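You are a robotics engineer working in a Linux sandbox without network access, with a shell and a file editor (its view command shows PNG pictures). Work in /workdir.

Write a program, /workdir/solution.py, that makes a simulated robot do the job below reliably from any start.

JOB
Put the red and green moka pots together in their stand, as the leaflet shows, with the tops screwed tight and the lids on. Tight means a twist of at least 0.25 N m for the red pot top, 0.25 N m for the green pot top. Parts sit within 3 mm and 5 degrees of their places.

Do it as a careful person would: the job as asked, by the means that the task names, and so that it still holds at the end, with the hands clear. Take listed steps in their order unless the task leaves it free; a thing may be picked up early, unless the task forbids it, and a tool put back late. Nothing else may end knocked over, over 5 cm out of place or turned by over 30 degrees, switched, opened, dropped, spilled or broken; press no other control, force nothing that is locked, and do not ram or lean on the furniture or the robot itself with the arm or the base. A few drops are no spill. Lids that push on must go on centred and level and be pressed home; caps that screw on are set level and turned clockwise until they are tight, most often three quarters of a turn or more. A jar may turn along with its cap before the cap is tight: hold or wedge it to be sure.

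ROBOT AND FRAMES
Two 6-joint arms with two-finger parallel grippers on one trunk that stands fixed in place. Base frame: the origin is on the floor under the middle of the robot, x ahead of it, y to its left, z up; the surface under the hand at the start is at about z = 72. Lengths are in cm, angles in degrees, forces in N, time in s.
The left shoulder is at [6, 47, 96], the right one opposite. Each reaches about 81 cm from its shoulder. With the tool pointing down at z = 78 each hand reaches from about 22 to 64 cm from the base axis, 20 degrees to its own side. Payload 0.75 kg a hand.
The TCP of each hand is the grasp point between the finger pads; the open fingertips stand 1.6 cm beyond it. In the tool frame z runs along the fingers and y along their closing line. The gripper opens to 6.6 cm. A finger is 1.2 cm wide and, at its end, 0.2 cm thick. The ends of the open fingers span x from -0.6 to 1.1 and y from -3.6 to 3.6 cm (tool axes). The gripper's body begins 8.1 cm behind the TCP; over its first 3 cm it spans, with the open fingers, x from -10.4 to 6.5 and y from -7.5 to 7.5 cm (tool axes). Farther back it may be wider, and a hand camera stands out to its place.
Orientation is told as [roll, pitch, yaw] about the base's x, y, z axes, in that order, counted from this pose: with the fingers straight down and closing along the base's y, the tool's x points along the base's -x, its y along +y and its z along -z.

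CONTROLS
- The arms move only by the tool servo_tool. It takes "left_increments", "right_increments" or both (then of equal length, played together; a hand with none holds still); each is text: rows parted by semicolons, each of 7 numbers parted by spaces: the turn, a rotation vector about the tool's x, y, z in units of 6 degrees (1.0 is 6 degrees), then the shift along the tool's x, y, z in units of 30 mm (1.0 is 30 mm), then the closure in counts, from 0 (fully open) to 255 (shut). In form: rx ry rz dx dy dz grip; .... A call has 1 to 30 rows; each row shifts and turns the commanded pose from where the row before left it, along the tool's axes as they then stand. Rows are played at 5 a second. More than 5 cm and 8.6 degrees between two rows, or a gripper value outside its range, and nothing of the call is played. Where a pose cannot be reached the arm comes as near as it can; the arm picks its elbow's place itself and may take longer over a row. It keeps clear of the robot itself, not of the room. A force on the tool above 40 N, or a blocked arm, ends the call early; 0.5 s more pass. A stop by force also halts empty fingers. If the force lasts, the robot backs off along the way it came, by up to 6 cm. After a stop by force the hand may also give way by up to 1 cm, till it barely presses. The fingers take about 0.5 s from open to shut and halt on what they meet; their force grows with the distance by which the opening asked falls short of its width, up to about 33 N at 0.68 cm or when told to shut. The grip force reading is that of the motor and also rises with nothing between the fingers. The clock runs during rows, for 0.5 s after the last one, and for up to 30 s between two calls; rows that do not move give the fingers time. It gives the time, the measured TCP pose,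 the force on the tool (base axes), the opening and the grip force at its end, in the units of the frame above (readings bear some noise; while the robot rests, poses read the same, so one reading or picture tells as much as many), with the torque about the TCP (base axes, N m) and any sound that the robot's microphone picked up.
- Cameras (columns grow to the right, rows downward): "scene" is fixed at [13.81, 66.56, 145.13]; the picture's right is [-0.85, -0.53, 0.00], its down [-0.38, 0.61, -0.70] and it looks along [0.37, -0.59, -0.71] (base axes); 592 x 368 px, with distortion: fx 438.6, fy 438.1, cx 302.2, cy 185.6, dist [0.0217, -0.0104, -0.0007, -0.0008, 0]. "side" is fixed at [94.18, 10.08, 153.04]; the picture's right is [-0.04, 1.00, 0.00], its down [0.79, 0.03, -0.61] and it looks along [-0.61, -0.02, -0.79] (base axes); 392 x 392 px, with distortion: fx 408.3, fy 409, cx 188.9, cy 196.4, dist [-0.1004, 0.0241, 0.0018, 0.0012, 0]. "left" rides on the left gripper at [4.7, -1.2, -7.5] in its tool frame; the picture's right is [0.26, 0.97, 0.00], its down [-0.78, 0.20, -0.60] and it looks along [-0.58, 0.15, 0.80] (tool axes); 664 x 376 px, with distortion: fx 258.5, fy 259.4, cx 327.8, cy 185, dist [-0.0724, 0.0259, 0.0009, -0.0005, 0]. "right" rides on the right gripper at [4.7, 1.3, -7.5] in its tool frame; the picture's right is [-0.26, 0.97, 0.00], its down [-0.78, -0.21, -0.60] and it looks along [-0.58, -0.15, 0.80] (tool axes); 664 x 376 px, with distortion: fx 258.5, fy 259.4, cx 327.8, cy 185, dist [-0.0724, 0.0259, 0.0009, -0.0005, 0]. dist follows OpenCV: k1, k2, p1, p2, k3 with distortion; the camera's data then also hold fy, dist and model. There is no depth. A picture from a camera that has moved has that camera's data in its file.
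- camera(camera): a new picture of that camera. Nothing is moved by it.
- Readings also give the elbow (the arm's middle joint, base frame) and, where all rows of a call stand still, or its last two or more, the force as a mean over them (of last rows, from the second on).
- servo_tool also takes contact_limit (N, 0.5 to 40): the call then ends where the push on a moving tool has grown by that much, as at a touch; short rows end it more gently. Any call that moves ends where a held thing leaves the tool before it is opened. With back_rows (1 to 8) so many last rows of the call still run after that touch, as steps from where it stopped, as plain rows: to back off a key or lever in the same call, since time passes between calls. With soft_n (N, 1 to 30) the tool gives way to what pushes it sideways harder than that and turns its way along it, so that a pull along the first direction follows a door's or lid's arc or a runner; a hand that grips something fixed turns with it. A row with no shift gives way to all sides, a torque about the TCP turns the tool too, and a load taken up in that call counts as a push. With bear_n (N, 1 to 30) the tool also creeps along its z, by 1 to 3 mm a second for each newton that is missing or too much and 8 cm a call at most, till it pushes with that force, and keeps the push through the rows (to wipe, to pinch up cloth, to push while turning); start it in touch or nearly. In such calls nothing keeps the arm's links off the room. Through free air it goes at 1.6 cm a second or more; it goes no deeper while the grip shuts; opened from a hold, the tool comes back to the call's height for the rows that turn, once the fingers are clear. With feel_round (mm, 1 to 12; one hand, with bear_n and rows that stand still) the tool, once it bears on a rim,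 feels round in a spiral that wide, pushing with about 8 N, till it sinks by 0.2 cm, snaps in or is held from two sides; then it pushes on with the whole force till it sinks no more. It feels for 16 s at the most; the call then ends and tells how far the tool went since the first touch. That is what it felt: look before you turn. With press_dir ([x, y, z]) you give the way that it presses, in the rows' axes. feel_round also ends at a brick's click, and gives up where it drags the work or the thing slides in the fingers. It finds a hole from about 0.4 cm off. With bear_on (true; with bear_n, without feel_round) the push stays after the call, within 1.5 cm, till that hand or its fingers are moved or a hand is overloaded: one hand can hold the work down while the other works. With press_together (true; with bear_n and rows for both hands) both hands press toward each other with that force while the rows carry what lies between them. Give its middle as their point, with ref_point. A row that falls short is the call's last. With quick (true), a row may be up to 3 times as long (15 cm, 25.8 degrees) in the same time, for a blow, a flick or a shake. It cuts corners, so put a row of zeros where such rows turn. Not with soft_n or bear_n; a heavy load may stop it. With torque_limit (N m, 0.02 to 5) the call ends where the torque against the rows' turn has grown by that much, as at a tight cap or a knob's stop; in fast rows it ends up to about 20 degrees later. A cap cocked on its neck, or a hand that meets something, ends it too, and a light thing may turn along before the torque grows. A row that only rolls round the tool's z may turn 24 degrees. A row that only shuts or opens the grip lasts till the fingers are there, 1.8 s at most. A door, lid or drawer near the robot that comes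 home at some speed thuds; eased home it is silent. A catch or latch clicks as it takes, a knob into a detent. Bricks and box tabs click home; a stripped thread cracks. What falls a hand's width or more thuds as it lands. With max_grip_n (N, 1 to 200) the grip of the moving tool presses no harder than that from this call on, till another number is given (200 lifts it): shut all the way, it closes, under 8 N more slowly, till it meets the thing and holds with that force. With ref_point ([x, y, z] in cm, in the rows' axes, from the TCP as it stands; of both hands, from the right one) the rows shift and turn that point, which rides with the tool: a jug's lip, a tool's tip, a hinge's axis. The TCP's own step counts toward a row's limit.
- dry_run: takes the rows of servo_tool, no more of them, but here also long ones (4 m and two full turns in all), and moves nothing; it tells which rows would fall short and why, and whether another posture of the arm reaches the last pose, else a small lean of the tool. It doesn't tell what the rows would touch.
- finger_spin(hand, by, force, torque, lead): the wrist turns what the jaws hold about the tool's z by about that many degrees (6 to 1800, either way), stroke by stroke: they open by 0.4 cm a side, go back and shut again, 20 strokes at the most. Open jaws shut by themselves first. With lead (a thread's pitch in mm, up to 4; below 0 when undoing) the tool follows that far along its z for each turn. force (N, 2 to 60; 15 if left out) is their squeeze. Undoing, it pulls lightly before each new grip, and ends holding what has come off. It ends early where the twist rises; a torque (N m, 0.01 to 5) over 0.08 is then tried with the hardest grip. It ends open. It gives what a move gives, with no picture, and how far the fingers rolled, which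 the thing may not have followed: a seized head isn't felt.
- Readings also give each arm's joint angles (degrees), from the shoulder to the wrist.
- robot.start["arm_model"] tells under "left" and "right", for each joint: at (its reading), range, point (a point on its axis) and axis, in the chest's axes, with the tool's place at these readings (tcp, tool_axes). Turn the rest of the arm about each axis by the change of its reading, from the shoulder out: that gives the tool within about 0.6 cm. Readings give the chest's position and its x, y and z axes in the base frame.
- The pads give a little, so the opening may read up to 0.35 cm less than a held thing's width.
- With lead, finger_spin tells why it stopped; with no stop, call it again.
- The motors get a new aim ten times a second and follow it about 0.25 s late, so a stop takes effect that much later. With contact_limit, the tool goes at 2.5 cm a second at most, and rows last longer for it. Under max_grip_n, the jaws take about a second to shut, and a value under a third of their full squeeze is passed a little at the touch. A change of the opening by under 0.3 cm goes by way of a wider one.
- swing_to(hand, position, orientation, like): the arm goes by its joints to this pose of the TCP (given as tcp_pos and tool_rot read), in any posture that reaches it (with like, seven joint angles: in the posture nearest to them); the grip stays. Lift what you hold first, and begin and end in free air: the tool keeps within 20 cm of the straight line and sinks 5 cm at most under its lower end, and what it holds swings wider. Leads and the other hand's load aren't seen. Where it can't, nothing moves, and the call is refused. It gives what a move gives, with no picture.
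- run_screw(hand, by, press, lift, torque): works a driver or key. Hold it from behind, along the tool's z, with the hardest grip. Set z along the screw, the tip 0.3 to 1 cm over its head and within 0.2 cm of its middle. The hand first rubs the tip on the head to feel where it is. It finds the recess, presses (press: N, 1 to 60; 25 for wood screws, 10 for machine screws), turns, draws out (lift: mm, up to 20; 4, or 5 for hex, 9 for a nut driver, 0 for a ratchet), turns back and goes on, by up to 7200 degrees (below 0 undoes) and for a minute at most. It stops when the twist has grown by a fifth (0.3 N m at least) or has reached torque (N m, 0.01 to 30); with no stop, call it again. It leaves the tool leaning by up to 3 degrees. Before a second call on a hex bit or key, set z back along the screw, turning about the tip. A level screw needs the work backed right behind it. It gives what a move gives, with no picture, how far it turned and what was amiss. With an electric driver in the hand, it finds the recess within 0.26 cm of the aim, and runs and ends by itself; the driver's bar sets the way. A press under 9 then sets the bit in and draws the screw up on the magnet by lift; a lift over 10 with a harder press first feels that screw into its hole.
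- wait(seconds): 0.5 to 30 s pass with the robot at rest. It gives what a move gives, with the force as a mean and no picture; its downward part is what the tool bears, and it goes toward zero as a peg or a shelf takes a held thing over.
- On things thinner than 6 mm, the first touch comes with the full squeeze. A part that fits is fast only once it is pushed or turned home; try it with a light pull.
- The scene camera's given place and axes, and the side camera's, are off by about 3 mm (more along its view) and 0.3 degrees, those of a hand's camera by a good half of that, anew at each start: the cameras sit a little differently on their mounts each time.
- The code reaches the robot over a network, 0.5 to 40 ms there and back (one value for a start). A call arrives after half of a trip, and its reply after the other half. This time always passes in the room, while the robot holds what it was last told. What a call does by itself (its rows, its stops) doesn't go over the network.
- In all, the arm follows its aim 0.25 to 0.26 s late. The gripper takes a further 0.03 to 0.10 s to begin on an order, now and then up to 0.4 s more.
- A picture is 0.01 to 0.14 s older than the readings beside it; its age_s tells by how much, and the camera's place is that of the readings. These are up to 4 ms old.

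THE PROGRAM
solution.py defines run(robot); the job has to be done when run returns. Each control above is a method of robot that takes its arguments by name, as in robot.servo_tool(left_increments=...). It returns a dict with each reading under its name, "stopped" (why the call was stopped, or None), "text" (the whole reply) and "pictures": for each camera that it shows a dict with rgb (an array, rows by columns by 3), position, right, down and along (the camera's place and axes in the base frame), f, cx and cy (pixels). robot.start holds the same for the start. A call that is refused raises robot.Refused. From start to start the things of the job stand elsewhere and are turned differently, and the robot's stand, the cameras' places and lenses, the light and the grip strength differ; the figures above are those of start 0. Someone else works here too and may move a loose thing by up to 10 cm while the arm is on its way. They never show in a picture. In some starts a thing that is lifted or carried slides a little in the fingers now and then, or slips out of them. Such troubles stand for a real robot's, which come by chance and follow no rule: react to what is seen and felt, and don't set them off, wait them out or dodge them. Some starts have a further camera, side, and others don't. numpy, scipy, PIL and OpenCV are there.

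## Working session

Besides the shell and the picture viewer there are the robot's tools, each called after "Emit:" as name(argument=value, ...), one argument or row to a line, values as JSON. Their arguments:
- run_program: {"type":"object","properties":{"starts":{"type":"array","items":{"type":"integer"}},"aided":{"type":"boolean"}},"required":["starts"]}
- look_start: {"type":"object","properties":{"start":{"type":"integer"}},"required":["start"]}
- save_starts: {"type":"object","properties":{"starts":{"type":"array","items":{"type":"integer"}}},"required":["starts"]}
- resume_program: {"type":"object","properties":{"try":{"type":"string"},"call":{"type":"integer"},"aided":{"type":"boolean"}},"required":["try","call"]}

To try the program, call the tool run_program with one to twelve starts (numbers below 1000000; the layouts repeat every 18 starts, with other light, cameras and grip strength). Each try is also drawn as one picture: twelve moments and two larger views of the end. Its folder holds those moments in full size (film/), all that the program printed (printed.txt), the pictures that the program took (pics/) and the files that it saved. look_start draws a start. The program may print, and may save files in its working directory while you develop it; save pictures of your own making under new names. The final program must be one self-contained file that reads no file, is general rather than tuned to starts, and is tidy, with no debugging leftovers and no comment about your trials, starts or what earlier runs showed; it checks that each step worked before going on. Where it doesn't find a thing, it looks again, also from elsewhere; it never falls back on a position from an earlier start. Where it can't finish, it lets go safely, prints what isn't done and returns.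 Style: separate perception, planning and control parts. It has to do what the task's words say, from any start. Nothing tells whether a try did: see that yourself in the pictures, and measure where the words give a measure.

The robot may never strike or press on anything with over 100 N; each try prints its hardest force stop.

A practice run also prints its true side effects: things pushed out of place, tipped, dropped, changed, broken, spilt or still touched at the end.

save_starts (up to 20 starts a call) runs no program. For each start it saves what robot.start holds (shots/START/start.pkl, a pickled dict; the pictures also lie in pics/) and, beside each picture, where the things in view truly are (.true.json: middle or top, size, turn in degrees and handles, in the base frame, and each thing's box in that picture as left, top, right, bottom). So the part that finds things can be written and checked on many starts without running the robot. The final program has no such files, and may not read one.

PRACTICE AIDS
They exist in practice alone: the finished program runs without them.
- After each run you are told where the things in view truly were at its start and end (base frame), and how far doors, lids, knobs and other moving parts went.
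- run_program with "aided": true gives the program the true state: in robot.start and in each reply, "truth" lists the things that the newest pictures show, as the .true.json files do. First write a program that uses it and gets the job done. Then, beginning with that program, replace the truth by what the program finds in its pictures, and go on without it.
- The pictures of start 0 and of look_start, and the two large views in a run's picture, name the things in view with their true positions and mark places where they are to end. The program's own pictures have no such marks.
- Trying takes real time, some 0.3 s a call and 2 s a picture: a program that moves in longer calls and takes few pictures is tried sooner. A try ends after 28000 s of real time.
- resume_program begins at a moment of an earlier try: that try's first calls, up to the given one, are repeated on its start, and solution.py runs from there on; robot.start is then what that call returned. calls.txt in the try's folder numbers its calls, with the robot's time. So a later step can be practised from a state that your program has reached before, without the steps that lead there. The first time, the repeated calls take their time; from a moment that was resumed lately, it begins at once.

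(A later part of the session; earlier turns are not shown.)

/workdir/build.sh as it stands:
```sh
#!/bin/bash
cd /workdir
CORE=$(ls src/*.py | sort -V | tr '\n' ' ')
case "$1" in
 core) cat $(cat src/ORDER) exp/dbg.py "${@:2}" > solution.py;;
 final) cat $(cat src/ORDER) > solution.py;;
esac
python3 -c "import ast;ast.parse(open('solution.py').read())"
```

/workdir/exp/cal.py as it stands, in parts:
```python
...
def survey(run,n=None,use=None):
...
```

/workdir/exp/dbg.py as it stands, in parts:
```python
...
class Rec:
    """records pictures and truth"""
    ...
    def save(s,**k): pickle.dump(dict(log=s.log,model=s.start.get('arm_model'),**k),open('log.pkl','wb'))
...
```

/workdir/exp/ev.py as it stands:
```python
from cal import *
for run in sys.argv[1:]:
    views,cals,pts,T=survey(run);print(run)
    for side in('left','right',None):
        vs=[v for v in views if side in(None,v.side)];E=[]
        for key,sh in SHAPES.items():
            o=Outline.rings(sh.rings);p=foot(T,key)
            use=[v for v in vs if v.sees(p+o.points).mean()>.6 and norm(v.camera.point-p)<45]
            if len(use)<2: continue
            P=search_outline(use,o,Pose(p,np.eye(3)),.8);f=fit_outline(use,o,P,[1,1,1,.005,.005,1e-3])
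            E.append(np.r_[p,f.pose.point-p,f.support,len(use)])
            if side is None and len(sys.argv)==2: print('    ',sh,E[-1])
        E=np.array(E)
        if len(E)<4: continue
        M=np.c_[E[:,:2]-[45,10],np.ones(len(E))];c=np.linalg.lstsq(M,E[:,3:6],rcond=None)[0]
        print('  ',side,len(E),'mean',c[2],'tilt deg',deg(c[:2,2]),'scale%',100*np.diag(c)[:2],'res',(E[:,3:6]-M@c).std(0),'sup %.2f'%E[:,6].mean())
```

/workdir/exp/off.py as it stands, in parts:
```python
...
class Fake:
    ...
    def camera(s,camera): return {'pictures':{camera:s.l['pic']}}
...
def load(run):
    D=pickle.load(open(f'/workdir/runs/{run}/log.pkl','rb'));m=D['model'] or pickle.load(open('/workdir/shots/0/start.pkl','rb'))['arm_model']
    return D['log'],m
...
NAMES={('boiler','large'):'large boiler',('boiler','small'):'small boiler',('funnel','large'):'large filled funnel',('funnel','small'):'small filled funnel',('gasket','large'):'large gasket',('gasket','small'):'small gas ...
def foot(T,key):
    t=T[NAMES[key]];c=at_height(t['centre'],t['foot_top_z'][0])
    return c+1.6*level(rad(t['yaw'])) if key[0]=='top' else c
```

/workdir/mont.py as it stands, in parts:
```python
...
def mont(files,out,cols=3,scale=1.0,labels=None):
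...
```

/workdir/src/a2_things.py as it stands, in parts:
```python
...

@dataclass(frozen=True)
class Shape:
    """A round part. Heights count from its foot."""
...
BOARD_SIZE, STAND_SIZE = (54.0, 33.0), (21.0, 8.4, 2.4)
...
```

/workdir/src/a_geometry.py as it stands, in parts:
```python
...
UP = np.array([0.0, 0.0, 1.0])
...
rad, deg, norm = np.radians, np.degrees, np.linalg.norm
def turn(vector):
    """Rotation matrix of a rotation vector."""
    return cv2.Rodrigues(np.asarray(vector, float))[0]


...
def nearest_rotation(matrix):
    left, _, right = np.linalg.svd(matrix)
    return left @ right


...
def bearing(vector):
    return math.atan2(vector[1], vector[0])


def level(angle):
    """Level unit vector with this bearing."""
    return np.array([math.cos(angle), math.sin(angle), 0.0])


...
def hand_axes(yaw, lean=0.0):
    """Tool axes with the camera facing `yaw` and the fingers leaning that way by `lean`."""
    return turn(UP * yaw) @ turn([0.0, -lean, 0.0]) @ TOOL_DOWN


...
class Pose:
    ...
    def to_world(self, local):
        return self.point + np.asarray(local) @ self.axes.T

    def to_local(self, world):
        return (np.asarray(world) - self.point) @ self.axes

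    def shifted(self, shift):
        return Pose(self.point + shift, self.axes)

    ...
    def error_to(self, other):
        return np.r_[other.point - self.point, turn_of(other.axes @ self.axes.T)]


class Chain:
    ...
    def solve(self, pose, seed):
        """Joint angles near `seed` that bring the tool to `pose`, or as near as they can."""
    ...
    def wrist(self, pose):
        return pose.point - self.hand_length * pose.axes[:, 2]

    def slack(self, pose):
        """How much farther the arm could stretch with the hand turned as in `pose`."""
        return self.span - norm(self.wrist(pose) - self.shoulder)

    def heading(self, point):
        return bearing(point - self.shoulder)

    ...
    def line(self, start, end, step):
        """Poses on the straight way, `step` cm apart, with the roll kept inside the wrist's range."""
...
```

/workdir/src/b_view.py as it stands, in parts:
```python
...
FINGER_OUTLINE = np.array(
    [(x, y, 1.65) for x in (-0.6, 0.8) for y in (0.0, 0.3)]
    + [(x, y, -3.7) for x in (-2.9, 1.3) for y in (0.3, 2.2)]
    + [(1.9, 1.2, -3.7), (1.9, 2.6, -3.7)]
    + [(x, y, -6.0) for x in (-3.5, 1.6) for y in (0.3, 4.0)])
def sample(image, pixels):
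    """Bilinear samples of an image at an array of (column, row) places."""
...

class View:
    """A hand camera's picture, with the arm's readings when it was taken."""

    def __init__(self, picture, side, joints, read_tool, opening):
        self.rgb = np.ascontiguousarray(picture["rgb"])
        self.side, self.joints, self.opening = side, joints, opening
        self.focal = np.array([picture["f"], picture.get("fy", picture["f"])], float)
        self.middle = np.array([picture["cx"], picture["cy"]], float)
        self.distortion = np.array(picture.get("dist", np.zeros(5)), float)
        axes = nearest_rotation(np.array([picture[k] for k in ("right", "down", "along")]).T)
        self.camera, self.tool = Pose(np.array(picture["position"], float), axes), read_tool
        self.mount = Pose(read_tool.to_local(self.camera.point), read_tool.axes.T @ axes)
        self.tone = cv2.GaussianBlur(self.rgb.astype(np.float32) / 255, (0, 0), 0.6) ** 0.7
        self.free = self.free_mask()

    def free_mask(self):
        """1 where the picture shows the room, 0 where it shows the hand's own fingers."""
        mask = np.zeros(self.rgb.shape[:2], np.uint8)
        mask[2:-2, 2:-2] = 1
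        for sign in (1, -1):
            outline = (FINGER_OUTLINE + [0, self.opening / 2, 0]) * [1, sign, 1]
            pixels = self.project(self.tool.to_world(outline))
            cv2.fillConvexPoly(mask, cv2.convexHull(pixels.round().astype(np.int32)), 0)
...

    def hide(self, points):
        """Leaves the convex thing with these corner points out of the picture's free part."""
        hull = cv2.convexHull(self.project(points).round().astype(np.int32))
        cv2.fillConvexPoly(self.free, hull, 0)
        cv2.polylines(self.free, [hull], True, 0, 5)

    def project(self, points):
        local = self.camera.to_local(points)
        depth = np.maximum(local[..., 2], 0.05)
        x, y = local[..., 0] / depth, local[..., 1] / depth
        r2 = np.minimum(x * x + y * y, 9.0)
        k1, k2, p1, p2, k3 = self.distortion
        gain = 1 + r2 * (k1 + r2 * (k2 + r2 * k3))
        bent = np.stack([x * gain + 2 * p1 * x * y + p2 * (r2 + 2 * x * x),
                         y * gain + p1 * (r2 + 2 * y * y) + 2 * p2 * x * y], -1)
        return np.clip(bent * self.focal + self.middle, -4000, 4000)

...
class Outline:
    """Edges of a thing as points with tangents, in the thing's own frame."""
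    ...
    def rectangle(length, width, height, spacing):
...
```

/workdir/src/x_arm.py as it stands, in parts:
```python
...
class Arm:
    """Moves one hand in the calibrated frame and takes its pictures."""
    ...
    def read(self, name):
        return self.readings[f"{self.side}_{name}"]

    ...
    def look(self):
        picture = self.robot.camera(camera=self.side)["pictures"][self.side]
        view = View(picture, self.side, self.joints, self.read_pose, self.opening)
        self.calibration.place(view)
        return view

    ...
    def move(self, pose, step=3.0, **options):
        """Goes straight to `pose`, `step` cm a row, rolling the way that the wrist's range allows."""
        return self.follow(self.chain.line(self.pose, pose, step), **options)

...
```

```bash
cd /workdir; export OMP_NUM_THREADS=1 OPENBLAS_NUM_THREADS=1; python3 - <<'E'
p='/workdir/src/b_view.py';s=open(p).read()
old=s[s.index('class View:'):s.index('    def hide(self')]
new='''class View:
    """A picture and the camera that took it."""

    def __init__(self, picture):
        self.rgb = np.ascontiguousarray(picture["rgb"])
        self.focal = np.array([picture["f"], picture.get("fy", picture["f"])], float)
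        self.middle = np.array([picture["cx"], picture["cy"]], float)
        self.distortion = np.array(picture.get("dist", np.zeros(5)), float)
        axes = nearest_rotation(np.array([picture[k] for k in ("right", "down", "along")]).T)
        self.camera = Pose(np.array(picture["position"], float), axes)
        self.tone = cv2.GaussianBlur(self.rgb.astype(np.float32) / 255, (0, 0), 0.6) ** 0.7
        self.free = np.zeros(self.rgb.shape[:2], np.float32)  # 1 where the picture shows the room
        self.free[4:-4, 4:-4] = 1

'''
s=s.replace(old,new)
s=s.replace("cv2.polylines(self.free, [hull], True, 0, 5)","cv2.polylines(self.free, [hull], True, 0, 6)")
s=s.replace('''@dataclass
class Trace:''','''class HandView(View):
    """A hand camera's picture, with the arm's readings when it was taken."""

    def __init__(self, picture, side, joints, read_tool, opening):
        super().__init__(picture)
        self.side, self.joints, self.tool = side, joints, read_tool
        self.mount = Pose(read_tool.to_local(self.camera.point), read_tool.axes.T @ self.camera.axes)
        for sign in (1, -1):
            self.hide(read_tool.to_world((FINGER_OUTLINE + [0, opening / 2, 0]) * [1, sign, 1]))


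@dataclass
class Trace:''')
s=s.replace('''        return np.clip(bent * self.focal + self.middle, -4000, 4000)''','''        return np.clip(bent * self.focal + self.middle, -4000, 4000)''')
open(p,'w').write(s)
p='/workdir/src/x_arm.py';s=open(p).read()
s=s.replace("view = View(picture","view = HandView(picture");open(p,'w').write(s)
E
cat > src/d_detect.py <<'E'
# ======================================================================================
# Perception: finding the things
# ======================================================================================

BOARD_HEIGHT = 73.2  # about; it is measured
BOARD_OUTLINE = Outline.rectangle(*BOARD_SIZE, 0.0, 0.5)


def upright(point, yaw=0.0):
    return Pose(np.array(point, float), turn(UP * yaw))


def tints(tone):
    """Blueness, greenness and lightness, as logarithms."""
    red, green, blue = np.moveaxis(np.log(tone + 0.05), -1, 0)
    return np.stack([blue - red, green - (red + blue) / 2, (red + green + blue) / 3], -1)


class Chart:
    """Views redrawn from straight above, as they meet level planes."""

    def __init__(self, views, middle, half_size, cell):
        self.views, self.cell, self.floor = views, cell, middle[2]
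        xs, ys = (centre + np.arange(-half, half + cell / 2, cell) for centre, half in zip(middle, half_size))
        self.grid = np.stack(np.meshgrid(xs, ys, [self.floor], indexing="ij"), -1)[:, :, 0].astype(np.float32)
        self.layers = {}

    def layer(self, height):
        """Sums over the views, at this height: their weights, tints and doubled edge directions."""
        if height not in self.layers:
            points, sums = self.grid + np.float32(UP * height), 0.0
            for view in self.views:
                pixels = view.project(points).astype(np.float32)
                tone, free, tint = (cv2.remap(image, pixels, None, cv2.INTER_LINEAR)
                                    for image in (view.tone, view.free, view.tint))
                soft = cv2.GaussianBlur(tone, (0, 0), 0.8)
                by_x, by_y = (cv2.Sobel(soft, -1, *order, scale=1 / 8) for order in ((0, 1), (1, 0)))
                doubled = np.stack([(by_x ** 2 - by_y ** 2).sum(2), 2 * (by_x * by_y).sum(2)], -1)
                doubled /= norm(doubled, axis=2, keepdims=True) + 0.03 ** 2
                ray = view.camera.point - points
                sharpness = (ray[..., 2] / (ray ** 2).sum(2)).clip(0, 1 / 20) * 20
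                weight = np.float32((free > 0.99) * sharpness ** 2)[..., None]
                sums = sums + np.concatenate([weight, weight * tint, weight * doubled], 2)
            self.layers[height] = sums
        return self.layers[height]

    def offsets(self, reach):
        ticks = np.arange(-math.ceil(reach / self.cell), math.ceil(reach / self.cell) + 1) * self.cell
        return np.meshgrid(ticks, ticks, indexing="ij")

    def gather(self, image, kernel):
        return cv2.filter2D(image, -1, np.float32(kernel / np.abs(kernel).sum()), borderType=cv2.BORDER_CONSTANT)

    def box_contrast(self, merit, size, yaw):
        """For each place: the mean merit inside a box there, less the mean merit just around it."""
        x, y = self.offsets(norm(size) / 2 + 3)
        beyond = np.maximum(np.abs(x * math.cos(yaw) + y * math.sin(yaw)) - size[0] / 2,
                            np.abs(y * math.cos(yaw) - x * math.sin(yaw)) - size[1] / 2)
        return self.gather(merit, 1.0 * (beyond < 0)) - self.gather(merit, 1.0 * ((beyond > 0) & (beyond < 2)))

    def best_box(self, merit, size, yaws):
        scores = np.array([self.box_contrast(merit, size, yaw) for yaw in yaws])
        which, row, column = np.unravel_index(scores.argmax(), scores.shape)
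        return upright(self.grid[row, column], yaws[which]), scores.max()


def glimpse_board(views):
    """Where the blue board lies, roughly, or None."""
    for view in views:
        view.tint = tints(view.tone)
    chart = Chart(views, (45.0, 0.0, BOARD_HEIGHT), (35, 65), 0.5)
    sums = chart.layer(0.0)
    blueness = sums[..., 1] / (sums[..., 0] + 1e-4)
    pose, contrast = chart.best_box(blueness.clip(0, 0.3), BOARD_SIZE, rad(np.arange(60, 121, 3)))
    return pose if contrast > 0.02 else None


E
echo src/a_geometry.py src/a2_things.py src/b_view.py src/c_calib.py src/d_detect.py src/x_arm.py > src/ORDER
cat > /tmp/t.py <<'E'
import sys;sys.path.insert(0,'/workdir/exp')
from off import *
import time
A=pickle.load(open('/workdir/shots/all.pkl','rb'))
for k in range(18):
    st=pickle.load(open(f'/workdir/shots/{k}/start.pkl','rb'));out=[]
    for cams in(['scene'],['left','right'],list(st['pictures'])):
        vs=[]
        for c in cams:
            if c in('left','right'): a=Arm(None,st,c);vs.append(HandView(st['pictures'][c],c,a.joints,a.read_pose,a.opening))
            else: vs.append(View(st['pictures'][c]))
        t=time.time();p=glimpse_board(vs);out+=[None if p is None else np.r_[(p.point-A[k]['moka parts board']['centre'])[:2],deg(bearing(p.axes[:,0]))].round(1)]
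    print(k,len(cams),*out,'%.1fs'%(time.time()-t))
E
python3 /tmp/t.py
```

```text
0 4 [ 0.6  0.4 90. ] [-0.4 -1.6 90. ] [ 0.1 -0.1 90. ] 0.5s
1 4 [-0.9 -0.4 90. ] [ 0.1 -0.4 90. ] [ 0.1 -0.4 90. ] 0.5s
2 4 [ 0.  -0.1 90. ] [-0.5 -3.6 90. ] [-0.5 -3.1 90. ] 0.3s
3 4 [ 5.3  0.  90. ] [ 1.3 -2.  96. ] [-0.7 -1.  93. ] 0.4s
4 4 [ 0.   0.5 90. ] [ 3.5  0.  90. ] [ 0.  0. 90.] 0.3s
5 4 [ 1.  -0.5 90. ] [ 1. -1. 96.] [ 0.  0. 90.] 0.3s
6 4 [ 0.8 -1.1 90. ] [ 0.8  1.4 90. ] [ 0.3  0.9 90. ] 0.3s
7 4 [-0.4  0.4 90. ] [ 0.6 -0.6 96. ] [-0.9  0.4 90. ] 0.3s
8 4 [-0.1  0.  90. ] [-1.1 -0.5 96. ] [-1.1 -0.5 96. ] 0.3s
9 4 [ 0.5  0.5 90. ] [-3.  -1.5 96. ] [-3. -1. 96.] 0.3s
10 4 [-14.5   0.   90. ] [ 4.  -2.5 90. ] [ 0.  0. 90.] 0.4s
11 4 [-4.5  0.5 90. ] [ 0.  0. 69.] [-2.5  0.5 90. ] 0.3s
12 4 [  2.6 -11.7 117. ] [-1.9 -1.7 96. ] [ 0.1 -0.2 90. ] 0.4s
13 4 [ 4.2 -0.3 90. ] [ 4.2 -2.3 90. ] [-0.3 -0.3 90. ] 0.5s
14 4 [ 0.5 -0.5 90. ] [ 1.  2. 90.] [ 0.5  1.5 90. ] 0.5s
15 4 [-0.5  0.  90. ] [ 6.   0.5 90. ] [ 0.   0.5 90. ] 0.5s
16 4 [-0.7  0.1 90. ] [ 5.8  0.6 81. ] [-0.7  0.1 90. ] 0.5s
17 4 [-0.9  0.6 90. ] [-0.4 -0.9 90. ] [-0.9 -0.4 90. ] 0.5s
```

```bash
cd /workdir; export OMP_NUM_THREADS=1 OPENBLAS_NUM_THREADS=1; cat > src/p_plan.py <<'E'
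# ======================================================================================
# Planning
# ======================================================================================

LINE_OF_SIGHT = np.array([-0.35, 0.0, 0.94])  # the part of the picture that the fingers leave free
CAMERA_PLACE = np.array([4.7, 0.0, -7.5])

# Aim ahead of the board's middle and toward the arm's own side; the hand's height; then in
# degrees its yaw from the arm's heading, its lean and its sideways tilt.
SURVEY = [(0, 16, 24, 0, -28, 0), (6, 16, 20, 55, -10, 12), (-4, 16, 24, 115, -15, 0),
          (-8, 4, 21, 60, -15, -15), (0, 0, 26, 0, -20, -10), (0, -14, 25, 0, -5, 0),
          (10, -4, 19, 15, 12, 15), (-6, 0, 20, -45, -5, 15), (-4, 14, 25, -120, -10, 10),
          (4, 16, 22, -60, -15, -15), (14, 16, 19, 0, 15, -12)]


def viewpoint(chain, aim, height, yaw, lean, tilt=0.0):
    """A pose from which the camera sees `aim`, drawn in toward the shoulder as far as needed."""
    mirror = np.sign(chain.shoulder[1])
    axes = hand_axes(chain.heading(aim) + mirror * rad(yaw), rad(lean)) @ turn([mirror * rad(tilt), 0, 0])
    sight, camera = axes @ LINE_OF_SIGHT, axes @ CAMERA_PLACE
    pose = Pose(aim - camera + sight * (height + camera[2]) / sight[2], axes)
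    while chain.slack(pose) < 2.5:
        pose = pose.shifted(-level(chain.heading(chain.wrist(pose))))
    return pose


def survey_poses(chain, middle):
    mirror = np.sign(chain.shoulder[1])
    return [viewpoint(chain, middle + [ahead, mirror * aside, 0], *rest) for ahead, aside, *rest in SURVEY]


def parking_pose(chain):
    return Pose(chain.shoulder + [24.0, 0.0, 4.0], hand_axes(0.0))


E
echo src/a_geometry.py src/a2_things.py src/b_view.py src/c_calib.py src/d_detect.py src/p_plan.py src/x_arm.py > src/ORDER
cat > exp/s2.py <<'E'
def run(robot):
    R=Rec(robot);rd=dict(robot.start);arms={s:Arm(R,rd,s) for s in('left','right')};views=[]
    vs=[HandView(p,c,arms[c].joints,arms[c].read_pose,arms[c].opening) if c in arms else View(p) for c,p in rd['pictures'].items()]
    b=glimpse_board(vs).point
    arms['right'].move(parking_pose(arms['right'].chain),4)
    for s,A in arms.items():
        for P in survey_poses(A.chain,b):
            st=A.move(P,4,rest=1);views.append(A.look())
            if st: print(st)
        A.move(parking_pose(A.chain),4)
    R.save()
E
cat > /tmp/chk.py <<'E'
import sys;sys.path.insert(0,'/workdir/exp')
from off import *
st=pickle.load(open('/workdir/shots/0/start.pkl','rb'))
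for b in([45,7,73.2],[39.7,23,73.2],[36,-5,73.2]):
  for s in('left','right'):
    A=Arm(None,st,s);last=parking_pose(A.chain);q=A.chain.solve(last,A.joints);Q=[];mx=0;X=[]
    for P in survey_poses(A.chain,np.array(b))+[last]:
        for p in A.chain.line(last,P,4): q=A.chain.solve(p,q);mx=max(mx,norm(A.chain.pose(q).error_to(p)));Q.append(q)
        last=P
        low=P.to_world([[x,y,-8.1] for x in(-10.4,6.5) for y in(-7.5,7.5)]);X.append(np.r_[P.point,low[:,2].min(),low[:,0].max()-b[0]])
    print(b,s,deg(np.min(Q,0)).round(),deg(np.max(Q,0)).round(),'err %.3f'%mx,np.min(X,0),np.max(X,0))
E
python3 /tmp/chk.py; ./build.sh core exp/s2.py
```

```text
[45, 7, 73.2] left [   0.  -21.   45.  -22.   56. -114.] [ 54.  45. 123.  17. 118. 104.] err 0.000 [29.97  5.19 92.2  96.6  -4.63] [ 48.37  46.99  99.99 108.09  15.58]
[45, 7, 73.2] right [  -0.  -21.   37.  -21.   63. -117.] [ 60.  48. 123.  16. 120. 108.] err 0.000 [ 29.07 -47.01  92.2   96.6   -4.59] [ 48.    -2.16  99.99 108.09  15.94]
[39.7, 23, 73.2] left [   0.  -21.   62.  -23.   51. -110.] [ 48.  30. 123.  19. 109. 101.] err 0.000 [29.97 12.77 92.2  96.6   0.67] [ 44.56  46.99  99.99 108.09  19.23]
[39.7, 23, 73.2] right [  -0.  -21.   39.  -21.   66. -117.] [ 70.  48. 123.  16. 118. 111.] err 0.000 [ 21.06 -47.01  92.2   96.6   -5.43] [ 42.13   4.54  99.99 108.09  11.91]
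[36, -5, 73.2] left [   0.  -21.   40.  -22.   55. -116.] [ 67.  47. 124.  16. 118. 105.] err 0.000 [23.47  0.15 92.2  96.6   0.47] [ 41.61  46.99  99.99 108.09  18.45]
[36, -5, 73.2] right [  -0.  -21.   45.  -23.   52. -112.] [ 62.  45. 124.  17. 118. 103.] err 0.000 [ 27.56 -47.01  92.2   96.6    4.05] [ 40.6   -1.62  99.99 108.09  18.5 ]
```

Emit:
run_program(
  starts=[9,10,11,12,13,14,15,16,17,21],
  aided=true,
)

```text
start 9: the program ran to its end; ended at 68 s after 47 calls; force stops 0; side effects: none; picture: runs/019_start9/film.png
truly, at the start (base frame, cm): pot stand middle [45.5, 12.0, 74.4], turned -90.0 degrees; large boiler middle [35.1, 25.0, 76.3], turned -173.0 degrees; large filled funnel middle [57.9, 12.2, 75.9], turned -94.0 degrees; large gasket middle [34.0, 7.5, 73.6], turned -90.0 degrees; large filter plate middle [56.5, 26.0, 74.5], turned -90.0 degrees; red pot lid middle [45.3, 32.0, 74.7], turned -35.0 degrees; small boiler middle [31.8, -2.2, 75.9], turned 20.0 degrees; small filled funnel middle [54.8, -11.6, 75.5], turned -174.0 degrees; small gasket middle [34.0, 16.5, 73.6], turned -90.0 degrees; small filter plate middle [56.5, -2.0, 74.5], turned -90.0 degrees; green pot lid middle [32.1, -10.6, 74.7], turned 180.0 degrees; red pot top middle [58.5, 35.6, 76.9], turned 87.0 degrees; green pot top middle [46.6, -9.0, 76.4], turned -180.0 degrees; walnut divider middle [37.7, -27.5, 73.0], turned -90.0 degrees; moka parts board middle [45.0, 12.0, 73.4], turned -90.0 degrees; walnut divider middle [55.0, -27.5, 73.0], turned -90.0 degrees
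truly, at the end (base frame, cm): pot stand middle [45.5, 12.0, 74.4], turned -90.0 degrees; large boiler middle [35.1, 25.0, 76.3], turned -173.0 degrees; large filled funnel middle [57.9, 12.2, 75.9], turned -94.0 degrees; large gasket middle [34.0, 7.5, 73.6], turned -90.0 degrees; large filter plate middle [56.5, 26.0, 74.5], turned -90.0 degrees; red pot lid middle [45.3, 32.0, 74.7], turned -35.0 degrees; small boiler middle [31.8, -2.2, 75.9], turned 20.0 degrees; small filled funnel middle [54.8, -11.6, 75.5], turned -174.0 degrees; small gasket middle [34.0, 16.5, 73.6], turned -90.0 degrees; small filter plate middle [56.5, -2.0, 74.5], turned -90.0 degrees; green pot lid middle [32.1, -10.6, 74.7], turned 180.0 degrees; red pot top middle [58.5, 35.6, 76.9], turned 87.0 degrees; green pot top middle [46.6, -9.0, 76.4], turned -180.0 degrees; yellow bar cloth middle [35.4, 50.4, 74.1]; red napkin middle [51.1, 49.2, 73.6]; walnut divider middle [37.7, -27.5, 73.0], turned -90.0 degrees

start 10: the program ran to its end; ended at 68 s after 47 calls; force stops 0; side effects: none; picture: runs/019_start10/film.png
truly, at the start (base frame, cm): pot stand middle [41.5, 10.8, 74.4], turned -87.0 degrees; large boiler middle [30.5, 27.7, 76.3], turned -86.0 degrees; large filled funnel middle [53.8, 9.6, 75.9], turned 49.0 degrees; large gasket middle [31.4, 7.4, 73.6], turned -157.0 degrees; large filter plate middle [51.5, 26.0, 74.5], turned -90.0 degrees; red pot lid middle [31.0, 37.9, 74.7], turned -152.0 degrees; small boiler middle [29.0, -1.7, 75.9], turned -90.0 degrees; small filled funnel middle [52.4, 32.5, 75.5], turned -85.0 degrees; small gasket middle [27.0, 16.5, 73.6], turned -165.0 degrees; small filter plate middle [51.5, -2.0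, 74.5], turned -90.0 degrees; green pot lid middle [26.4, -12.0, 74.7], turned 67.0 degrees; red pot top middle [41.6, 33.0, 76.9], turned 180.0 degrees; green pot top middle [41.6, -9.0, 76.4], turned 180.0 degrees; moka parts board middle [40.0, 12.0, 73.4], turned -90.0 degrees; walnut divider middle [32.7, -27.5, 73.0], turned -90.0 degrees; moka leaflet middle [70.6, 12.8, 85.3], turned -84.0 degrees
truly, at the end (base frame, cm): pot stand middle [41.5, 10.8, 74.4], turned -87.0 degrees; large boiler middle [30.5, 27.7, 76.3], turned -86.0 degrees; large filled funnel middle [53.8, 9.6, 75.9], turned 49.0 degrees; large gasket middle [31.4, 7.4, 73.6], turned -157.0 degrees; large filter plate middle [51.5, 26.0, 74.5], turned -90.0 degrees; red pot lid middle [31.0, 37.9, 74.7], turned -152.0 degrees; small boiler middle [29.0, -1.7, 75.9], turned -90.0 degrees; small filled funnel middle [52.4, 32.5, 75.5], turned -85.0 degrees; small gasket middle [27.0, 16.5, 73.6], turned -165.0 degrees; small filter plate middle [51.5, -2.0, 74.5], turned -90.0 degrees; green pot lid middle [26.4, -12.0, 74.7], turned 67.0 degrees; red pot top middle [41.6, 33.0, 76.9], turned 180.0 degrees; green pot top middle [41.6, -9.0, 76.4], turned 180.0 degrees; yellow bar cloth middle [30.4, 50.4, 74.1]; red napkin middle [46.1, 49.2, 73.6]; walnut divider middle [32.7, -27.5, 73.0], turned -90.0 degrees

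start 11: the program ran to its end; ended at 68 s after 47 calls; force stops 0; side effects: none; picture: runs/019_start11/film.png
truly, at the start (base frame, cm): pot stand middle [45.5, 17.0, 74.4], turned -90.0 degrees; large boiler middle [34.0, 30.7, 76.3], turned -90.0 degrees; large filled funnel middle [56.5, 12.0, 75.9], turned -90.0 degrees; large gasket middle [34.0, 12.5, 73.6], turned -90.0 degrees; large filter plate middle [56.5, 31.0, 74.5], turned -90.0 degrees; red pot lid middle [33.9, 42.9, 74.7], turned -44.0 degrees; small boiler middle [36.6, 4.9, 75.9], turned 8.0 degrees; small filled funnel middle [59.7, 20.2, 75.5], turned 51.0 degrees; small gasket middle [34.9, 20.6, 73.6], turned -72.0 degrees; small filter plate middle [56.5, 3.0, 74.5], turned -90.0 degrees; green pot lid middle [36.9, -4.3, 74.7], turned 160.0 degrees; red pot top middle [53.5, 40.6, 76.9], turned -87.0 degrees; green pot top middle [46.6, -4.0, 76.4], turned -180.0 degrees; moka parts board middle [45.0, 17.0, 73.4], turned -90.0 degrees; walnut divider middle [37.7, -22.5, 73.0], turned -90.0 degrees; yellow bar cloth middle [35.4, 55.4, 74.1]
truly, at the end (base frame, cm): pot stand middle [45.5, 17.0, 74.4], turned -90.0 degrees; large boiler middle [34.0, 30.7, 76.3], turned -90.0 degrees; large filled funnel middle [56.5, 12.0, 75.9], turned -90.0 degrees; large gasket middle [34.0, 12.5, 73.6], turned -90.0 degrees; large filter plate middle [56.5, 31.0, 74.5], turned -90.0 degrees; red pot lid middle [33.9, 42.9, 74.7], turned -44.0 degrees; small boiler middle [36.6, 4.9, 75.9], turned 8.0 degrees; small filled funnel middle [59.7, 20.2, 75.5], turned 51.0 degrees; small gasket middle [34.9, 20.6, 73.6], turned -72.0 degrees; small filter plate middle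 [56.5, 3.0, 74.5], turned -90.0 degrees; green pot lid middle [36.9, -4.3, 74.7], turned 160.0 degrees; red pot top middle [53.5, 40.6, 76.9], turned -87.0 degrees; green pot top middle [46.6, -4.0, 76.4], turned -180.0 degrees; yellow bar cloth middle [35.4, 55.4, 74.1]; red napkin middle [51.1, 54.2, 73.6]; walnut divider middle [37.7, -22.5, 73.0], turned -90.0 degrees

start 12: the program ran to its end; ended at 69 s after 47 calls; force stops 0; side effects: none; picture: runs/019_start12/film.png
truly, at the start (base frame, cm): pot stand middle [43.9, 7.2, 74.4], turned -90.0 degrees; large boiler middle [32.4, 20.9, 76.3], turned -90.0 degrees; large filled funnel middle [57.2, 14.0, 75.9], turned 171.0 degrees; large gasket middle [40.8, -10.1, 73.6], turned -40.0 degrees; large filter plate middle [54.9, 21.2, 74.5], turned -90.0 degrees; red pot lid middle [36.0, 31.0, 74.7], turned 109.0 degrees; small boiler middle [29.3, -2.8, 75.9], turned 117.0 degrees; small filled funnel middle [56.6, 28.3, 75.5], turned 125.0 degrees; small gasket middle [32.4, 11.7, 73.6], turned -90.0 degrees; small filter plate middle [54.9, -6.8, 74.5], turned -90.0 degrees; green pot lid middle [31.8, -14.6, 74.7], turned 30.0 degrees; red pot top middle [46.4, 26.0, 76.9], turned 74.0 degrees; green pot top middle [51.3, -14.7, 76.4], turned 145.0 degrees; walnut divider middle [37.7, -32.5, 73.0], turned -90.0 degrees; walnut divider middle [55.0, -32.5, 73.0], turned -90.0 degrees; moka parts board middle [43.4, 7.2, 73.4], turned -90.0 degrees
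truly, at the end (base frame, cm): pot stand middle [43.9, 7.2, 74.4], turned -90.0 degrees; large boiler middle [32.4, 20.9, 76.3], turned -90.0 degrees; large filled funnel middle [57.2, 14.0, 75.9], turned 171.0 degrees; large gasket middle [40.8, -10.1, 73.6], turned -40.0 degrees; large filter plate middle [54.9, 21.2, 74.5], turned -90.0 degrees; red pot lid middle [36.0, 31.0, 74.7], turned 109.0 degrees; small boiler middle [29.3, -2.8, 75.9], turned 117.0 degrees; small filled funnel middle [56.6, 28.3, 75.5], turned 125.0 degrees; small gasket middle [32.4, 11.7, 73.6], turned -90.0 degrees; small filter plate middle [54.9, -6.8, 74.5], turned -90.0 degrees; green pot lid middle [31.8, -14.6, 74.7], turned 30.0 degrees; red pot top middle [46.4, 26.0, 76.9], turned 74.0 degrees; green pot top middle [51.3, -14.7, 76.4], turned 145.0 degrees; yellow bar cloth middle [35.4, 45.4, 74.1]; walnut divider middle [37.7, -32.5, 73.0], turned -90.0 degrees; red napkin middle [51.1, 44.2, 73.6]

start 13: the program ran to its end; ended at 68 s after 47 calls; force stops 0; side effects: none; picture: runs/019_start13/film.png
truly, at the start (base frame, cm): pot stand middle [40.8, 12.3, 74.4], turned -91.0 degrees; large boiler middle [29.4, 26.1, 76.3], turned -91.0 degrees; large filled funnel middle [54.1, 9.6, 75.9], turned -165.0 degrees; large gasket middle [29.2, 7.9, 73.6], turned -91.0 degrees; large filter plate middle [51.9, 26.2, 74.5], turned -91.0 degrees; red pot lid middle [29.5, 35.4, 74.7], turned -91.0 degrees; small boiler middle [29.1, -1.3, 75.9], turned -91.0 degrees; small filled funnel middle [49.7, -11.1, 75.5], turned 79.0 degrees; small gasket middle [29.3, 16.9, 73.6], turned -91.0 degrees; small filter plate middle [51.6, -1.8, 74.5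], turned -91.0 degrees; green pot lid middle [29.0, -10.6, 74.7], turned -91.0 degrees; red pot top middle [38.7, 36.0, 76.9], turned 107.0 degrees; green pot top middle [41.0, -6.0, 76.4], turned 149.0 degrees; moka parts board middle [40.3, 12.3, 73.4], turned -91.0 degrees; walnut divider middle [32.7, -27.5, 73.0], turned -90.0 degrees; walnut divider middle [50.0, -27.5, 73.0], turned -90.0 degrees
truly, at the end (base frame, cm): pot stand middle [40.8, 12.3, 74.4], turned -91.0 degrees; large boiler middle [29.4, 26.1, 76.3], turned -91.0 degrees; large filled funnel middle [54.1, 9.6, 75.9], turned -165.0 degrees; large gasket middle [29.2, 7.9, 73.6], turned -91.0 degrees; large filter plate middle [51.9, 26.2, 74.5], turned -91.0 degrees; red pot lid middle [29.5, 35.4, 74.7], turned -91.0 degrees; small boiler middle [29.1, -1.3, 75.9], turned -91.0 degrees; small filled funnel middle [49.7, -11.1, 75.5], turned 79.0 degrees; small gasket middle [29.3, 16.9, 73.6], turned -91.0 degrees; small filter plate middle [51.6, -1.8, 74.5], turned -91.0 degrees; green pot lid middle [29.0, -10.6, 74.7], turned -91.0 degrees; red pot top middle [38.7, 36.0, 76.9], turned 107.0 degrees; green pot top middle [41.0, -6.0, 76.4], turned 149.0 degrees; yellow bar cloth middle [30.4, 50.4, 74.1]; red napkin middle [46.1, 49.2, 73.6]; walnut divider middle [32.7, -27.5, 73.0], turned -90.0 degrees

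start 14: the program ran to its end; ended at 69 s after 47 calls; force stops 0; side effects: none; picture: runs/019_start14/film.png
truly, at the start (base frame, cm): pot stand middle [47.6, 11.9, 74.4], turned 86.0 degrees; large boiler middle [34.0, 30.7, 76.3], turned -90.0 degrees; large filled funnel middle [57.7, 38.7, 75.9], turned -178.0 degrees; large gasket middle [34.0, 12.5, 73.6], turned -90.0 degrees; large filter plate middle [56.5, 31.0, 74.5], turned -90.0 degrees; red pot lid middle [34.8, 40.7, 74.7], turned 116.0 degrees; small boiler middle [36.1, 2.2, 75.9], turned -13.0 degrees; small filled funnel middle [43.2, 26.7, 75.5], turned 115.0 degrees; small gasket middle [31.7, 23.2, 73.6], turned -118.0 degrees; small filter plate middle [56.5, 3.0, 74.5], turned -90.0 degrees; green pot lid middle [34.0, -6.0, 74.7], turned -90.0 degrees; red pot top middle [47.4, 40.0, 76.9], turned 54.0 degrees; green pot top middle [51.9, -5.4, 76.4], turned -18.0 degrees; walnut divider middle [37.7, -22.5, 73.0], turned -90.0 degrees; moka parts board middle [45.0, 17.0, 73.4], turned -90.0 degrees; walnut divider middle [55.0, -22.5, 73.0], turned -90.0 degrees
truly, at the end (base frame, cm): pot stand middle [47.6, 11.9, 74.4], turned 86.0 degrees; large boiler middle [34.0, 30.7, 76.3], turned -90.0 degrees; large filled funnel middle [57.7, 38.7, 75.9], turned -178.0 degrees; large gasket middle [34.0, 12.5, 73.6], turned -90.0 degrees; large filter plate middle [56.5, 31.0, 74.5], turned -90.0 degrees; red pot lid middle [34.8, 40.7, 74.7], turned 116.0 degrees; small boiler middle [36.1, 2.2, 75.9], turned -13.0 degrees; small filled funnel middle [43.2, 26.7, 75.5], turned 115.0 degrees; small gasket middle [31.7, 23.2, 73.6], turned -118.0 degrees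; small filter plate middle [56.5, 3.0, 74.5], turned -90.0 degrees; green pot lid middle [34.0, -6.0, 74.7], turned -90.0 degrees; red pot top middle [47.4, 40.0, 76.9], turned 54.0 degrees; green pot top middle [51.9, -5.4, 76.4], turned -18.0 degrees; yellow bar cloth middle [35.3, 55.5, 74.1]; red napkin middle [51.1, 54.3, 73.6]; walnut divider middle [37.7, -22.5, 73.0], turned -90.0 degrees

start 15: the program ran to its end; ended at 69 s after 47 calls; force stops 0; side effects: none; picture: runs/019_start15/film.png
truly, at the start (base frame, cm): pot stand middle [40.5, 17.0, 74.4], turned -90.0 degrees; large boiler middle [29.0, 30.7, 76.3], turned -90.0 degrees; large filled funnel middle [49.1, 20.6, 75.9], turned 68.0 degrees; large gasket middle [28.0, 14.0, 73.6], turned 29.0 degrees; large filter plate middle [51.5, 31.0, 74.5], turned -90.0 degrees; red pot lid middle [26.1, 42.7, 74.7], turned -2.0 degrees; small boiler middle [29.0, 3.3, 75.9], turned -90.0 degrees; small filled funnel middle [35.5, 2.7, 75.5], turned -87.0 degrees; small gasket middle [29.0, 21.5, 73.6], turned -90.0 degrees; small filter plate middle [51.5, 3.0, 74.5], turned -90.0 degrees; green pot lid middle [27.9, -5.7, 74.7], turned -104.0 degrees; red pot top middle [42.9, 36.3, 76.9], turned 86.0 degrees; green pot top middle [46.7, -5.5, 76.4], turned 24.0 degrees; walnut divider middle [32.7, -22.5, 73.0], turned -90.0 degrees; moka parts board middle [40.0, 17.0, 73.4], turned -90.0 degrees; walnut divider middle [50.0, -22.5, 73.0], turned -90.0 degrees
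truly, at the end (base frame, cm): pot stand middle [40.5, 17.0, 74.4], turned -90.0 degrees; large boiler middle [29.0, 30.7, 76.3], turned -90.0 degrees; large filled funnel middle [49.1, 20.6, 75.9], turned 68.0 degrees; large gasket middle [28.0, 14.0, 73.6], turned 29.0 degrees; large filter plate middle [51.5, 31.0, 74.5], turned -90.0 degrees; red pot lid middle [26.1, 42.7, 74.7], turned -2.0 degrees; small boiler middle [29.0, 3.3, 75.9], turned -90.0 degrees; small filled funnel middle [35.5, 2.7, 75.5], turned -87.0 degrees; small gasket middle [29.0, 21.5, 73.6], turned -90.0 degrees; small filter plate middle [51.5, 3.0, 74.5], turned -90.0 degrees; green pot lid middle [27.9, -5.7, 74.7], turned -104.0 degrees; red pot top middle [42.9, 36.3, 76.9], turned 86.0 degrees; green pot top middle [46.7, -5.5, 76.4], turned 24.0 degrees; yellow bar cloth middle [30.3, 55.5, 74.1]; red napkin middle [46.1, 54.3, 73.6]; walnut divider middle [32.7, -22.5, 73.0], turned -90.0 degrees

start 16: the program ran to its end; ended at 70 s after 47 calls; force stops 0; side effects: none; picture: runs/019_start16/film.png
truly, at the start (base frame, cm): pot stand middle [40.2, 22.9, 74.4], turned -90.0 degrees; large boiler middle [28.6, 36.6, 76.3], turned -90.0 degrees; large filled funnel middle [53.8, 20.0, 75.9], turned 148.0 degrees; large gasket middle [29.8, 19.0, 73.6], turned -122.0 degrees; large filter plate middle [51.1, 37.0, 74.5], turned -90.0 degrees; red pot lid middle [28.4, 48.2, 74.7], turned 149.0 degrees; small boiler middle [30.3, 10.3, 75.9], turned -32.0 degrees; small filled funnel middle [54.1, 27.0, 75.5], turned -178.0 degrees; small gasket middle [28.6, 27.4, 73.6], turned -90.0 degrees; small filter plate middle [51.3, 9.0, 74.5],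 turned -90.0 degrees; green pot lid middle [29.8, -1.1, 74.7], turned -18.0 degrees; red pot top middle [41.5, 45.5, 76.9], turned 125.0 degrees; green pot top middle [42.7, 5.1, 76.4], turned 106.0 degrees; walnut divider middle [32.7, -17.5, 73.0], turned -90.0 degrees; moka parts board middle [39.7, 22.9, 73.4], turned -90.0 degrees; red napkin middle [46.1, 59.2, 73.6]
truly, at the end (base frame, cm): pot stand middle [40.2, 22.9, 74.4], turned -90.0 degrees; large boiler middle [28.6, 36.6, 76.3], turned -90.0 degrees; large filled funnel middle [53.8, 20.0, 75.9], turned 148.0 degrees; large gasket middle [29.8, 19.0, 73.6], turned -122.0 degrees; large filter plate middle [51.1, 37.0, 74.5], turned -90.0 degrees; red pot lid middle [28.4, 48.2, 74.7], turned 149.0 degrees; small boiler middle [30.3, 10.3, 75.9], turned -32.0 degrees; small filled funnel middle [54.1, 27.0, 75.5], turned -178.0 degrees; small gasket middle [28.6, 27.4, 73.6], turned -90.0 degrees; small filter plate middle [51.3, 9.0, 74.5], turned -90.0 degrees; green pot lid middle [29.8, -1.1, 74.7], turned -18.0 degrees; red pot top middle [41.5, 45.5, 76.9], turned 125.0 degrees; green pot top middle [42.7, 5.1, 76.4], turned 106.0 degrees; yellow bar cloth middle [30.4, 60.4, 74.1]; red napkin middle [46.1, 59.2, 73.6]; moka parts board middle [39.7, 22.9, 73.4], turned -90.0 degrees

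start 17: the program ran to its end; ended at 69 s after 47 calls; force stops 0; side effects: none; picture: runs/019_start17/film.png
truly, at the start (base frame, cm): pot stand middle [44.9, 6.9, 74.4], turned -91.0 degrees; large boiler middle [33.5, 20.8, 76.3], turned -91.0 degrees; large filled funnel middle [53.4, -13.9, 75.9], turned 26.0 degrees; large gasket middle [32.3, -0.5, 73.6], turned 74.0 degrees; large filter plate middle [56.0, 20.8, 74.5], turned -91.0 degrees; red pot lid middle [33.7, 30.1, 74.7], turned -91.0 degrees; small boiler middle [30.3, -8.8, 75.9], turned -180.0 degrees; small filled funnel middle [55.6, 27.1, 75.5], turned 107.0 degrees; small gasket middle [32.9, 9.7, 73.6], turned -174.0 degrees; small filter plate middle [55.7, -7.2, 74.5], turned -91.0 degrees; green pot lid middle [30.4, -16.5, 74.7], turned -2.0 degrees; red pot top middle [44.6, 29.0, 76.9], turned 104.0 degrees; green pot top middle [43.9, -10.3, 76.4], turned 51.0 degrees; moka parts board middle [44.4, 6.9, 73.4], turned -91.0 degrees; walnut divider middle [37.7, -32.5, 73.0], turned -90.0 degrees; walnut divider middle [55.0, -32.5, 73.0], turned -90.0 degrees
truly, at the end (base frame, cm): pot stand middle [44.9, 6.9, 74.4], turned -91.0 degrees; large boiler middle [33.5, 20.8, 76.3], turned -91.0 degrees; large filled funnel middle [53.4, -13.9, 75.9], turned 26.0 degrees; large gasket middle [32.3, -0.5, 73.6], turned 74.0 degrees; large filter plate middle [56.0, 20.8, 74.5], turned -91.0 degrees; red pot lid middle [33.7, 30.1, 74.7], turned -91.0 degrees; small boiler middle [30.3, -8.8, 75.9], turned -180.0 degrees; small filled funnel middle [55.6, 27.1, 75.5], turned 107.0 degrees; small gasket middle [32.9, 9.7, 73.6], turned -174.0 degrees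; small filter plate middle [55.7, -7.2, 74.5], turned -91.0 degrees; green pot lid middle [30.4, -16.5, 74.7], turned -2.0 degrees; red pot top middle [44.6, 29.0, 76.9], turned 104.0 degrees; green pot top middle [43.9, -10.3, 76.4], turned 51.0 degrees; yellow bar cloth middle [35.4, 45.4, 74.1]; walnut divider middle [37.7, -32.5, 73.0], turned -90.0 degrees; red napkin middle [51.1, 44.2, 73.6]

start 21: the program ran to its end; ended at 68 s after 47 calls; force stops 0; side effects: none; picture: runs/019_start21/film.png
truly, at the start (base frame, cm): pot stand middle [40.2, 12.5, 74.4], turned -89.0 degrees; large boiler middle [28.4, 26.0, 76.3], turned -89.0 degrees; large filled funnel middle [49.2, 8.0, 75.9], turned 37.0 degrees; large gasket middle [52.1, -8.7, 73.6], turned 132.0 degrees; large filter plate middle [50.9, 26.7, 74.5], turned -89.0 degrees; red pot lid middle [28.2, 35.3, 74.7], turned -89.0 degrees; small boiler middle [27.8, 4.9, 75.9], turned -59.0 degrees; small filled funnel middle [51.1, 17.7, 75.5], turned -89.0 degrees; small gasket middle [27.2, 13.4, 73.6], turned 28.0 degrees; small filter plate middle [51.5, -1.3, 74.5], turned -89.0 degrees; green pot lid middle [29.2, -10.7, 74.7], turned -89.0 degrees; red pot top middle [39.0, 32.2, 76.9], turned 0.0 degrees; green pot top middle [40.7, -5.9, 76.4], turned -116.0 degrees; walnut divider middle [32.7, -27.5, 73.0], turned -90.0 degrees; moka parts board middle [39.7, 12.5, 73.4], turned -89.0 degrees; walnut divider middle [50.0, -27.5, 73.0], turned -90.0 degrees
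truly, at the end (base frame, cm): pot stand middle [40.2, 12.5, 74.4], turned -89.0 degrees; large boiler middle [28.4, 26.0, 76.3], turned -89.0 degrees; large filled funnel middle [49.2, 8.0, 75.9], turned 37.0 degrees; large gasket middle [52.1, -8.7, 73.6], turned 132.0 degrees; large filter plate middle [50.9, 26.7, 74.5], turned -89.0 degrees; red pot lid middle [28.2, 35.3, 74.7], turned -89.0 degrees; small boiler middle [27.8, 4.9, 75.9], turned -59.0 degrees; small filled funnel middle [51.1, 17.7, 75.5], turned -89.0 degrees; small gasket middle [27.2, 13.4, 73.6], turned 28.0 degrees; small filter plate middle [51.5, -1.3, 74.5], turned -89.0 degrees; green pot lid middle [29.2, -10.7, 74.7], turned -89.0 degrees; red pot top middle [39.0, 32.2, 76.9], turned 0.0 degrees; green pot top middle [40.7, -5.9, 76.4], turned -116.0 degrees; yellow bar cloth middle [30.4, 50.4, 74.1]; red napkin middle [46.1, 49.2, 73.6]; walnut divider middle [32.7, -27.5, 73.0], turned -90.0 degrees
```

```bash
cd /workdir; export OMP_NUM_THREADS=1 OPENBLAS_NUM_THREADS=1
python3 exp/ev.py 019_start{9,10,11,12,13} > /tmp/a.txt & python3 exp/ev.py 019_start{14,15,16,17,21} > /tmp/b.txt; wait; cat /tmp/a.txt /tmp/b.txt | grep -v None
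cat > /tmp/t.py <<'E'
import sys;sys.path.insert(0,'/workdir/exp')
from cal import *
views,cals,pts,T=survey('019_start12');print(len(pts))
ims=[]
key=('top','large');p=foot(T,key)
for key in(('top','large'),('top','small')):
  p=foot(T,key)
  for h in(3,4.5,5.5,6.5,7.4):
    xs=np.arange(-7.5,7.5,.05);g=np.stack(np.meshgrid(xs,xs,[h],indexing='ij'),-1)[:,:,0]@turn(UP*rad(T[NAMES[key]]['yaw'])).T+p;S=0;W=0
    for v in views:
        px=v.project(g);w=sample(v.free,px)[...,None]>.99;S=S+w*sample(v.tone,px);W=W+w
    ims.append((S/(W+1e-6)*300).clip(0,255).astype(np.uint8)[:,:,::-1])
mont(ims,'/workdir/v/m.png',5,1)
E
python3 /tmp/t.py
```

```text
019_start9
   left 10 mean [0.05 0.7  0.03] tilt deg [-0.25 -0.31] scale% [0.2  0.14] res [0.03 0.03 0.05] sup 0.80
   right 9 mean [ 0.07  0.55 -0.06] tilt deg [0.39 0.09] scale% [ 0.04 -0.1 ] res [0.04 0.05 0.07] sup 0.80
019_start10
   left 11 mean [ 0.38  0.46 -0.01] tilt deg [ 0.01 -0.03] scale% [0.22 0.08] res [0.03 0.03 0.05] sup 0.80
   right 8 mean [ 0.41  0.5  -0.05] tilt deg [ 0.47 -0.09] scale% [ 0.1  -0.66] res [0.08 0.08 0.08] sup 0.77
019_start11
   left 11 mean [-0.12 -0.4  -0.12] tilt deg [-0.51  0.08] scale% [0.18 0.07] res [0.02 0.02 0.06] sup 0.80
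   right 7 mean [-0.11 -0.21 -0.21] tilt deg [-0.05 -0.34] scale% [ 0.25 -0.01] res [0.03 0.02 0.05] sup 0.89
019_start12
   left 10 mean [-0.29  0.28 -0.09] tilt deg [-0.12  0.07] scale% [0.17 0.02] res [0.03 0.01 0.04] sup 0.86
   right 7 mean [-0.33  0.27  0.01] tilt deg [0.1  0.05] scale% [-0.23 -0.33] res [0.03 0.03 0.07] sup 0.79
019_start13
   left 11 mean [0.07 0.37 0.3 ] tilt deg [0.21 0.06] scale% [0.34 0.77] res [0.06 0.16 0.12] sup 0.75
   right 9 mean [0.11 0.55 0.23] tilt deg [ 0.19 -0.48] scale% [0.58 0.86] res [0.06 0.05 0.06] sup 0.81
019_start14
   left 12 mean [-0.12 -0.48  0.09] tilt deg [ 0.26 -0.  ] scale% [-0.01  0.02] res [0.04 0.02 0.06] sup 0.80
   right 6 mean [-0.07 -0.51  0.13] tilt deg [-0.07  0.18] scale% [ 0.06 -0.54] res [0.01 0.03 0.04] sup 0.84
019_start15
   left 12 mean [ 0.17 -0.19  0.39] tilt deg [0.34 0.11] scale% [0.13 0.03] res [0.06 0.04 0.08] sup 0.78
   right 8 mean [ 0.13 -0.21  0.48] tilt deg [0.56 0.2 ] scale% [-0.19 -0.15] res [0.03 0.03 0.04] sup 0.84
019_start16
   left 12 mean [-0.4  -0.03 -0.01] tilt deg [-0.08  0.11] scale% [ 0.16 -0.02] res [0.03 0.02 0.04] sup 0.84
   right 6 mean [-0.43  0.08 -0.12] tilt deg [ 0.12 -0.02] scale% [0.33 0.01] res [0.04 0.03 0.02] sup 0.87
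019_start17
   left 10 mean [0.34 0.29 0.06] tilt deg [0.16 0.22] scale% [-0.12 -0.19] res [0.04 0.03 0.07] sup 0.80
   right 7 mean [0.35 0.36 0.06] tilt deg [0.02 0.31] scale% [0.4  0.23] res [0.03 0.01 0.05] sup 0.86
019_start21
   left 11 mean [0.18 0.56 0.24] tilt deg [0.38 0.08] scale% [-0.18 -0.02] res [0.06 0.04 0.07] sup 0.79
   right 8 mean [0.1  0.48 0.38] tilt deg [0.43 0.3 ] scale% [-0.13 -0.52] res [0.03 0.05 0.03] sup 0.86
276
```

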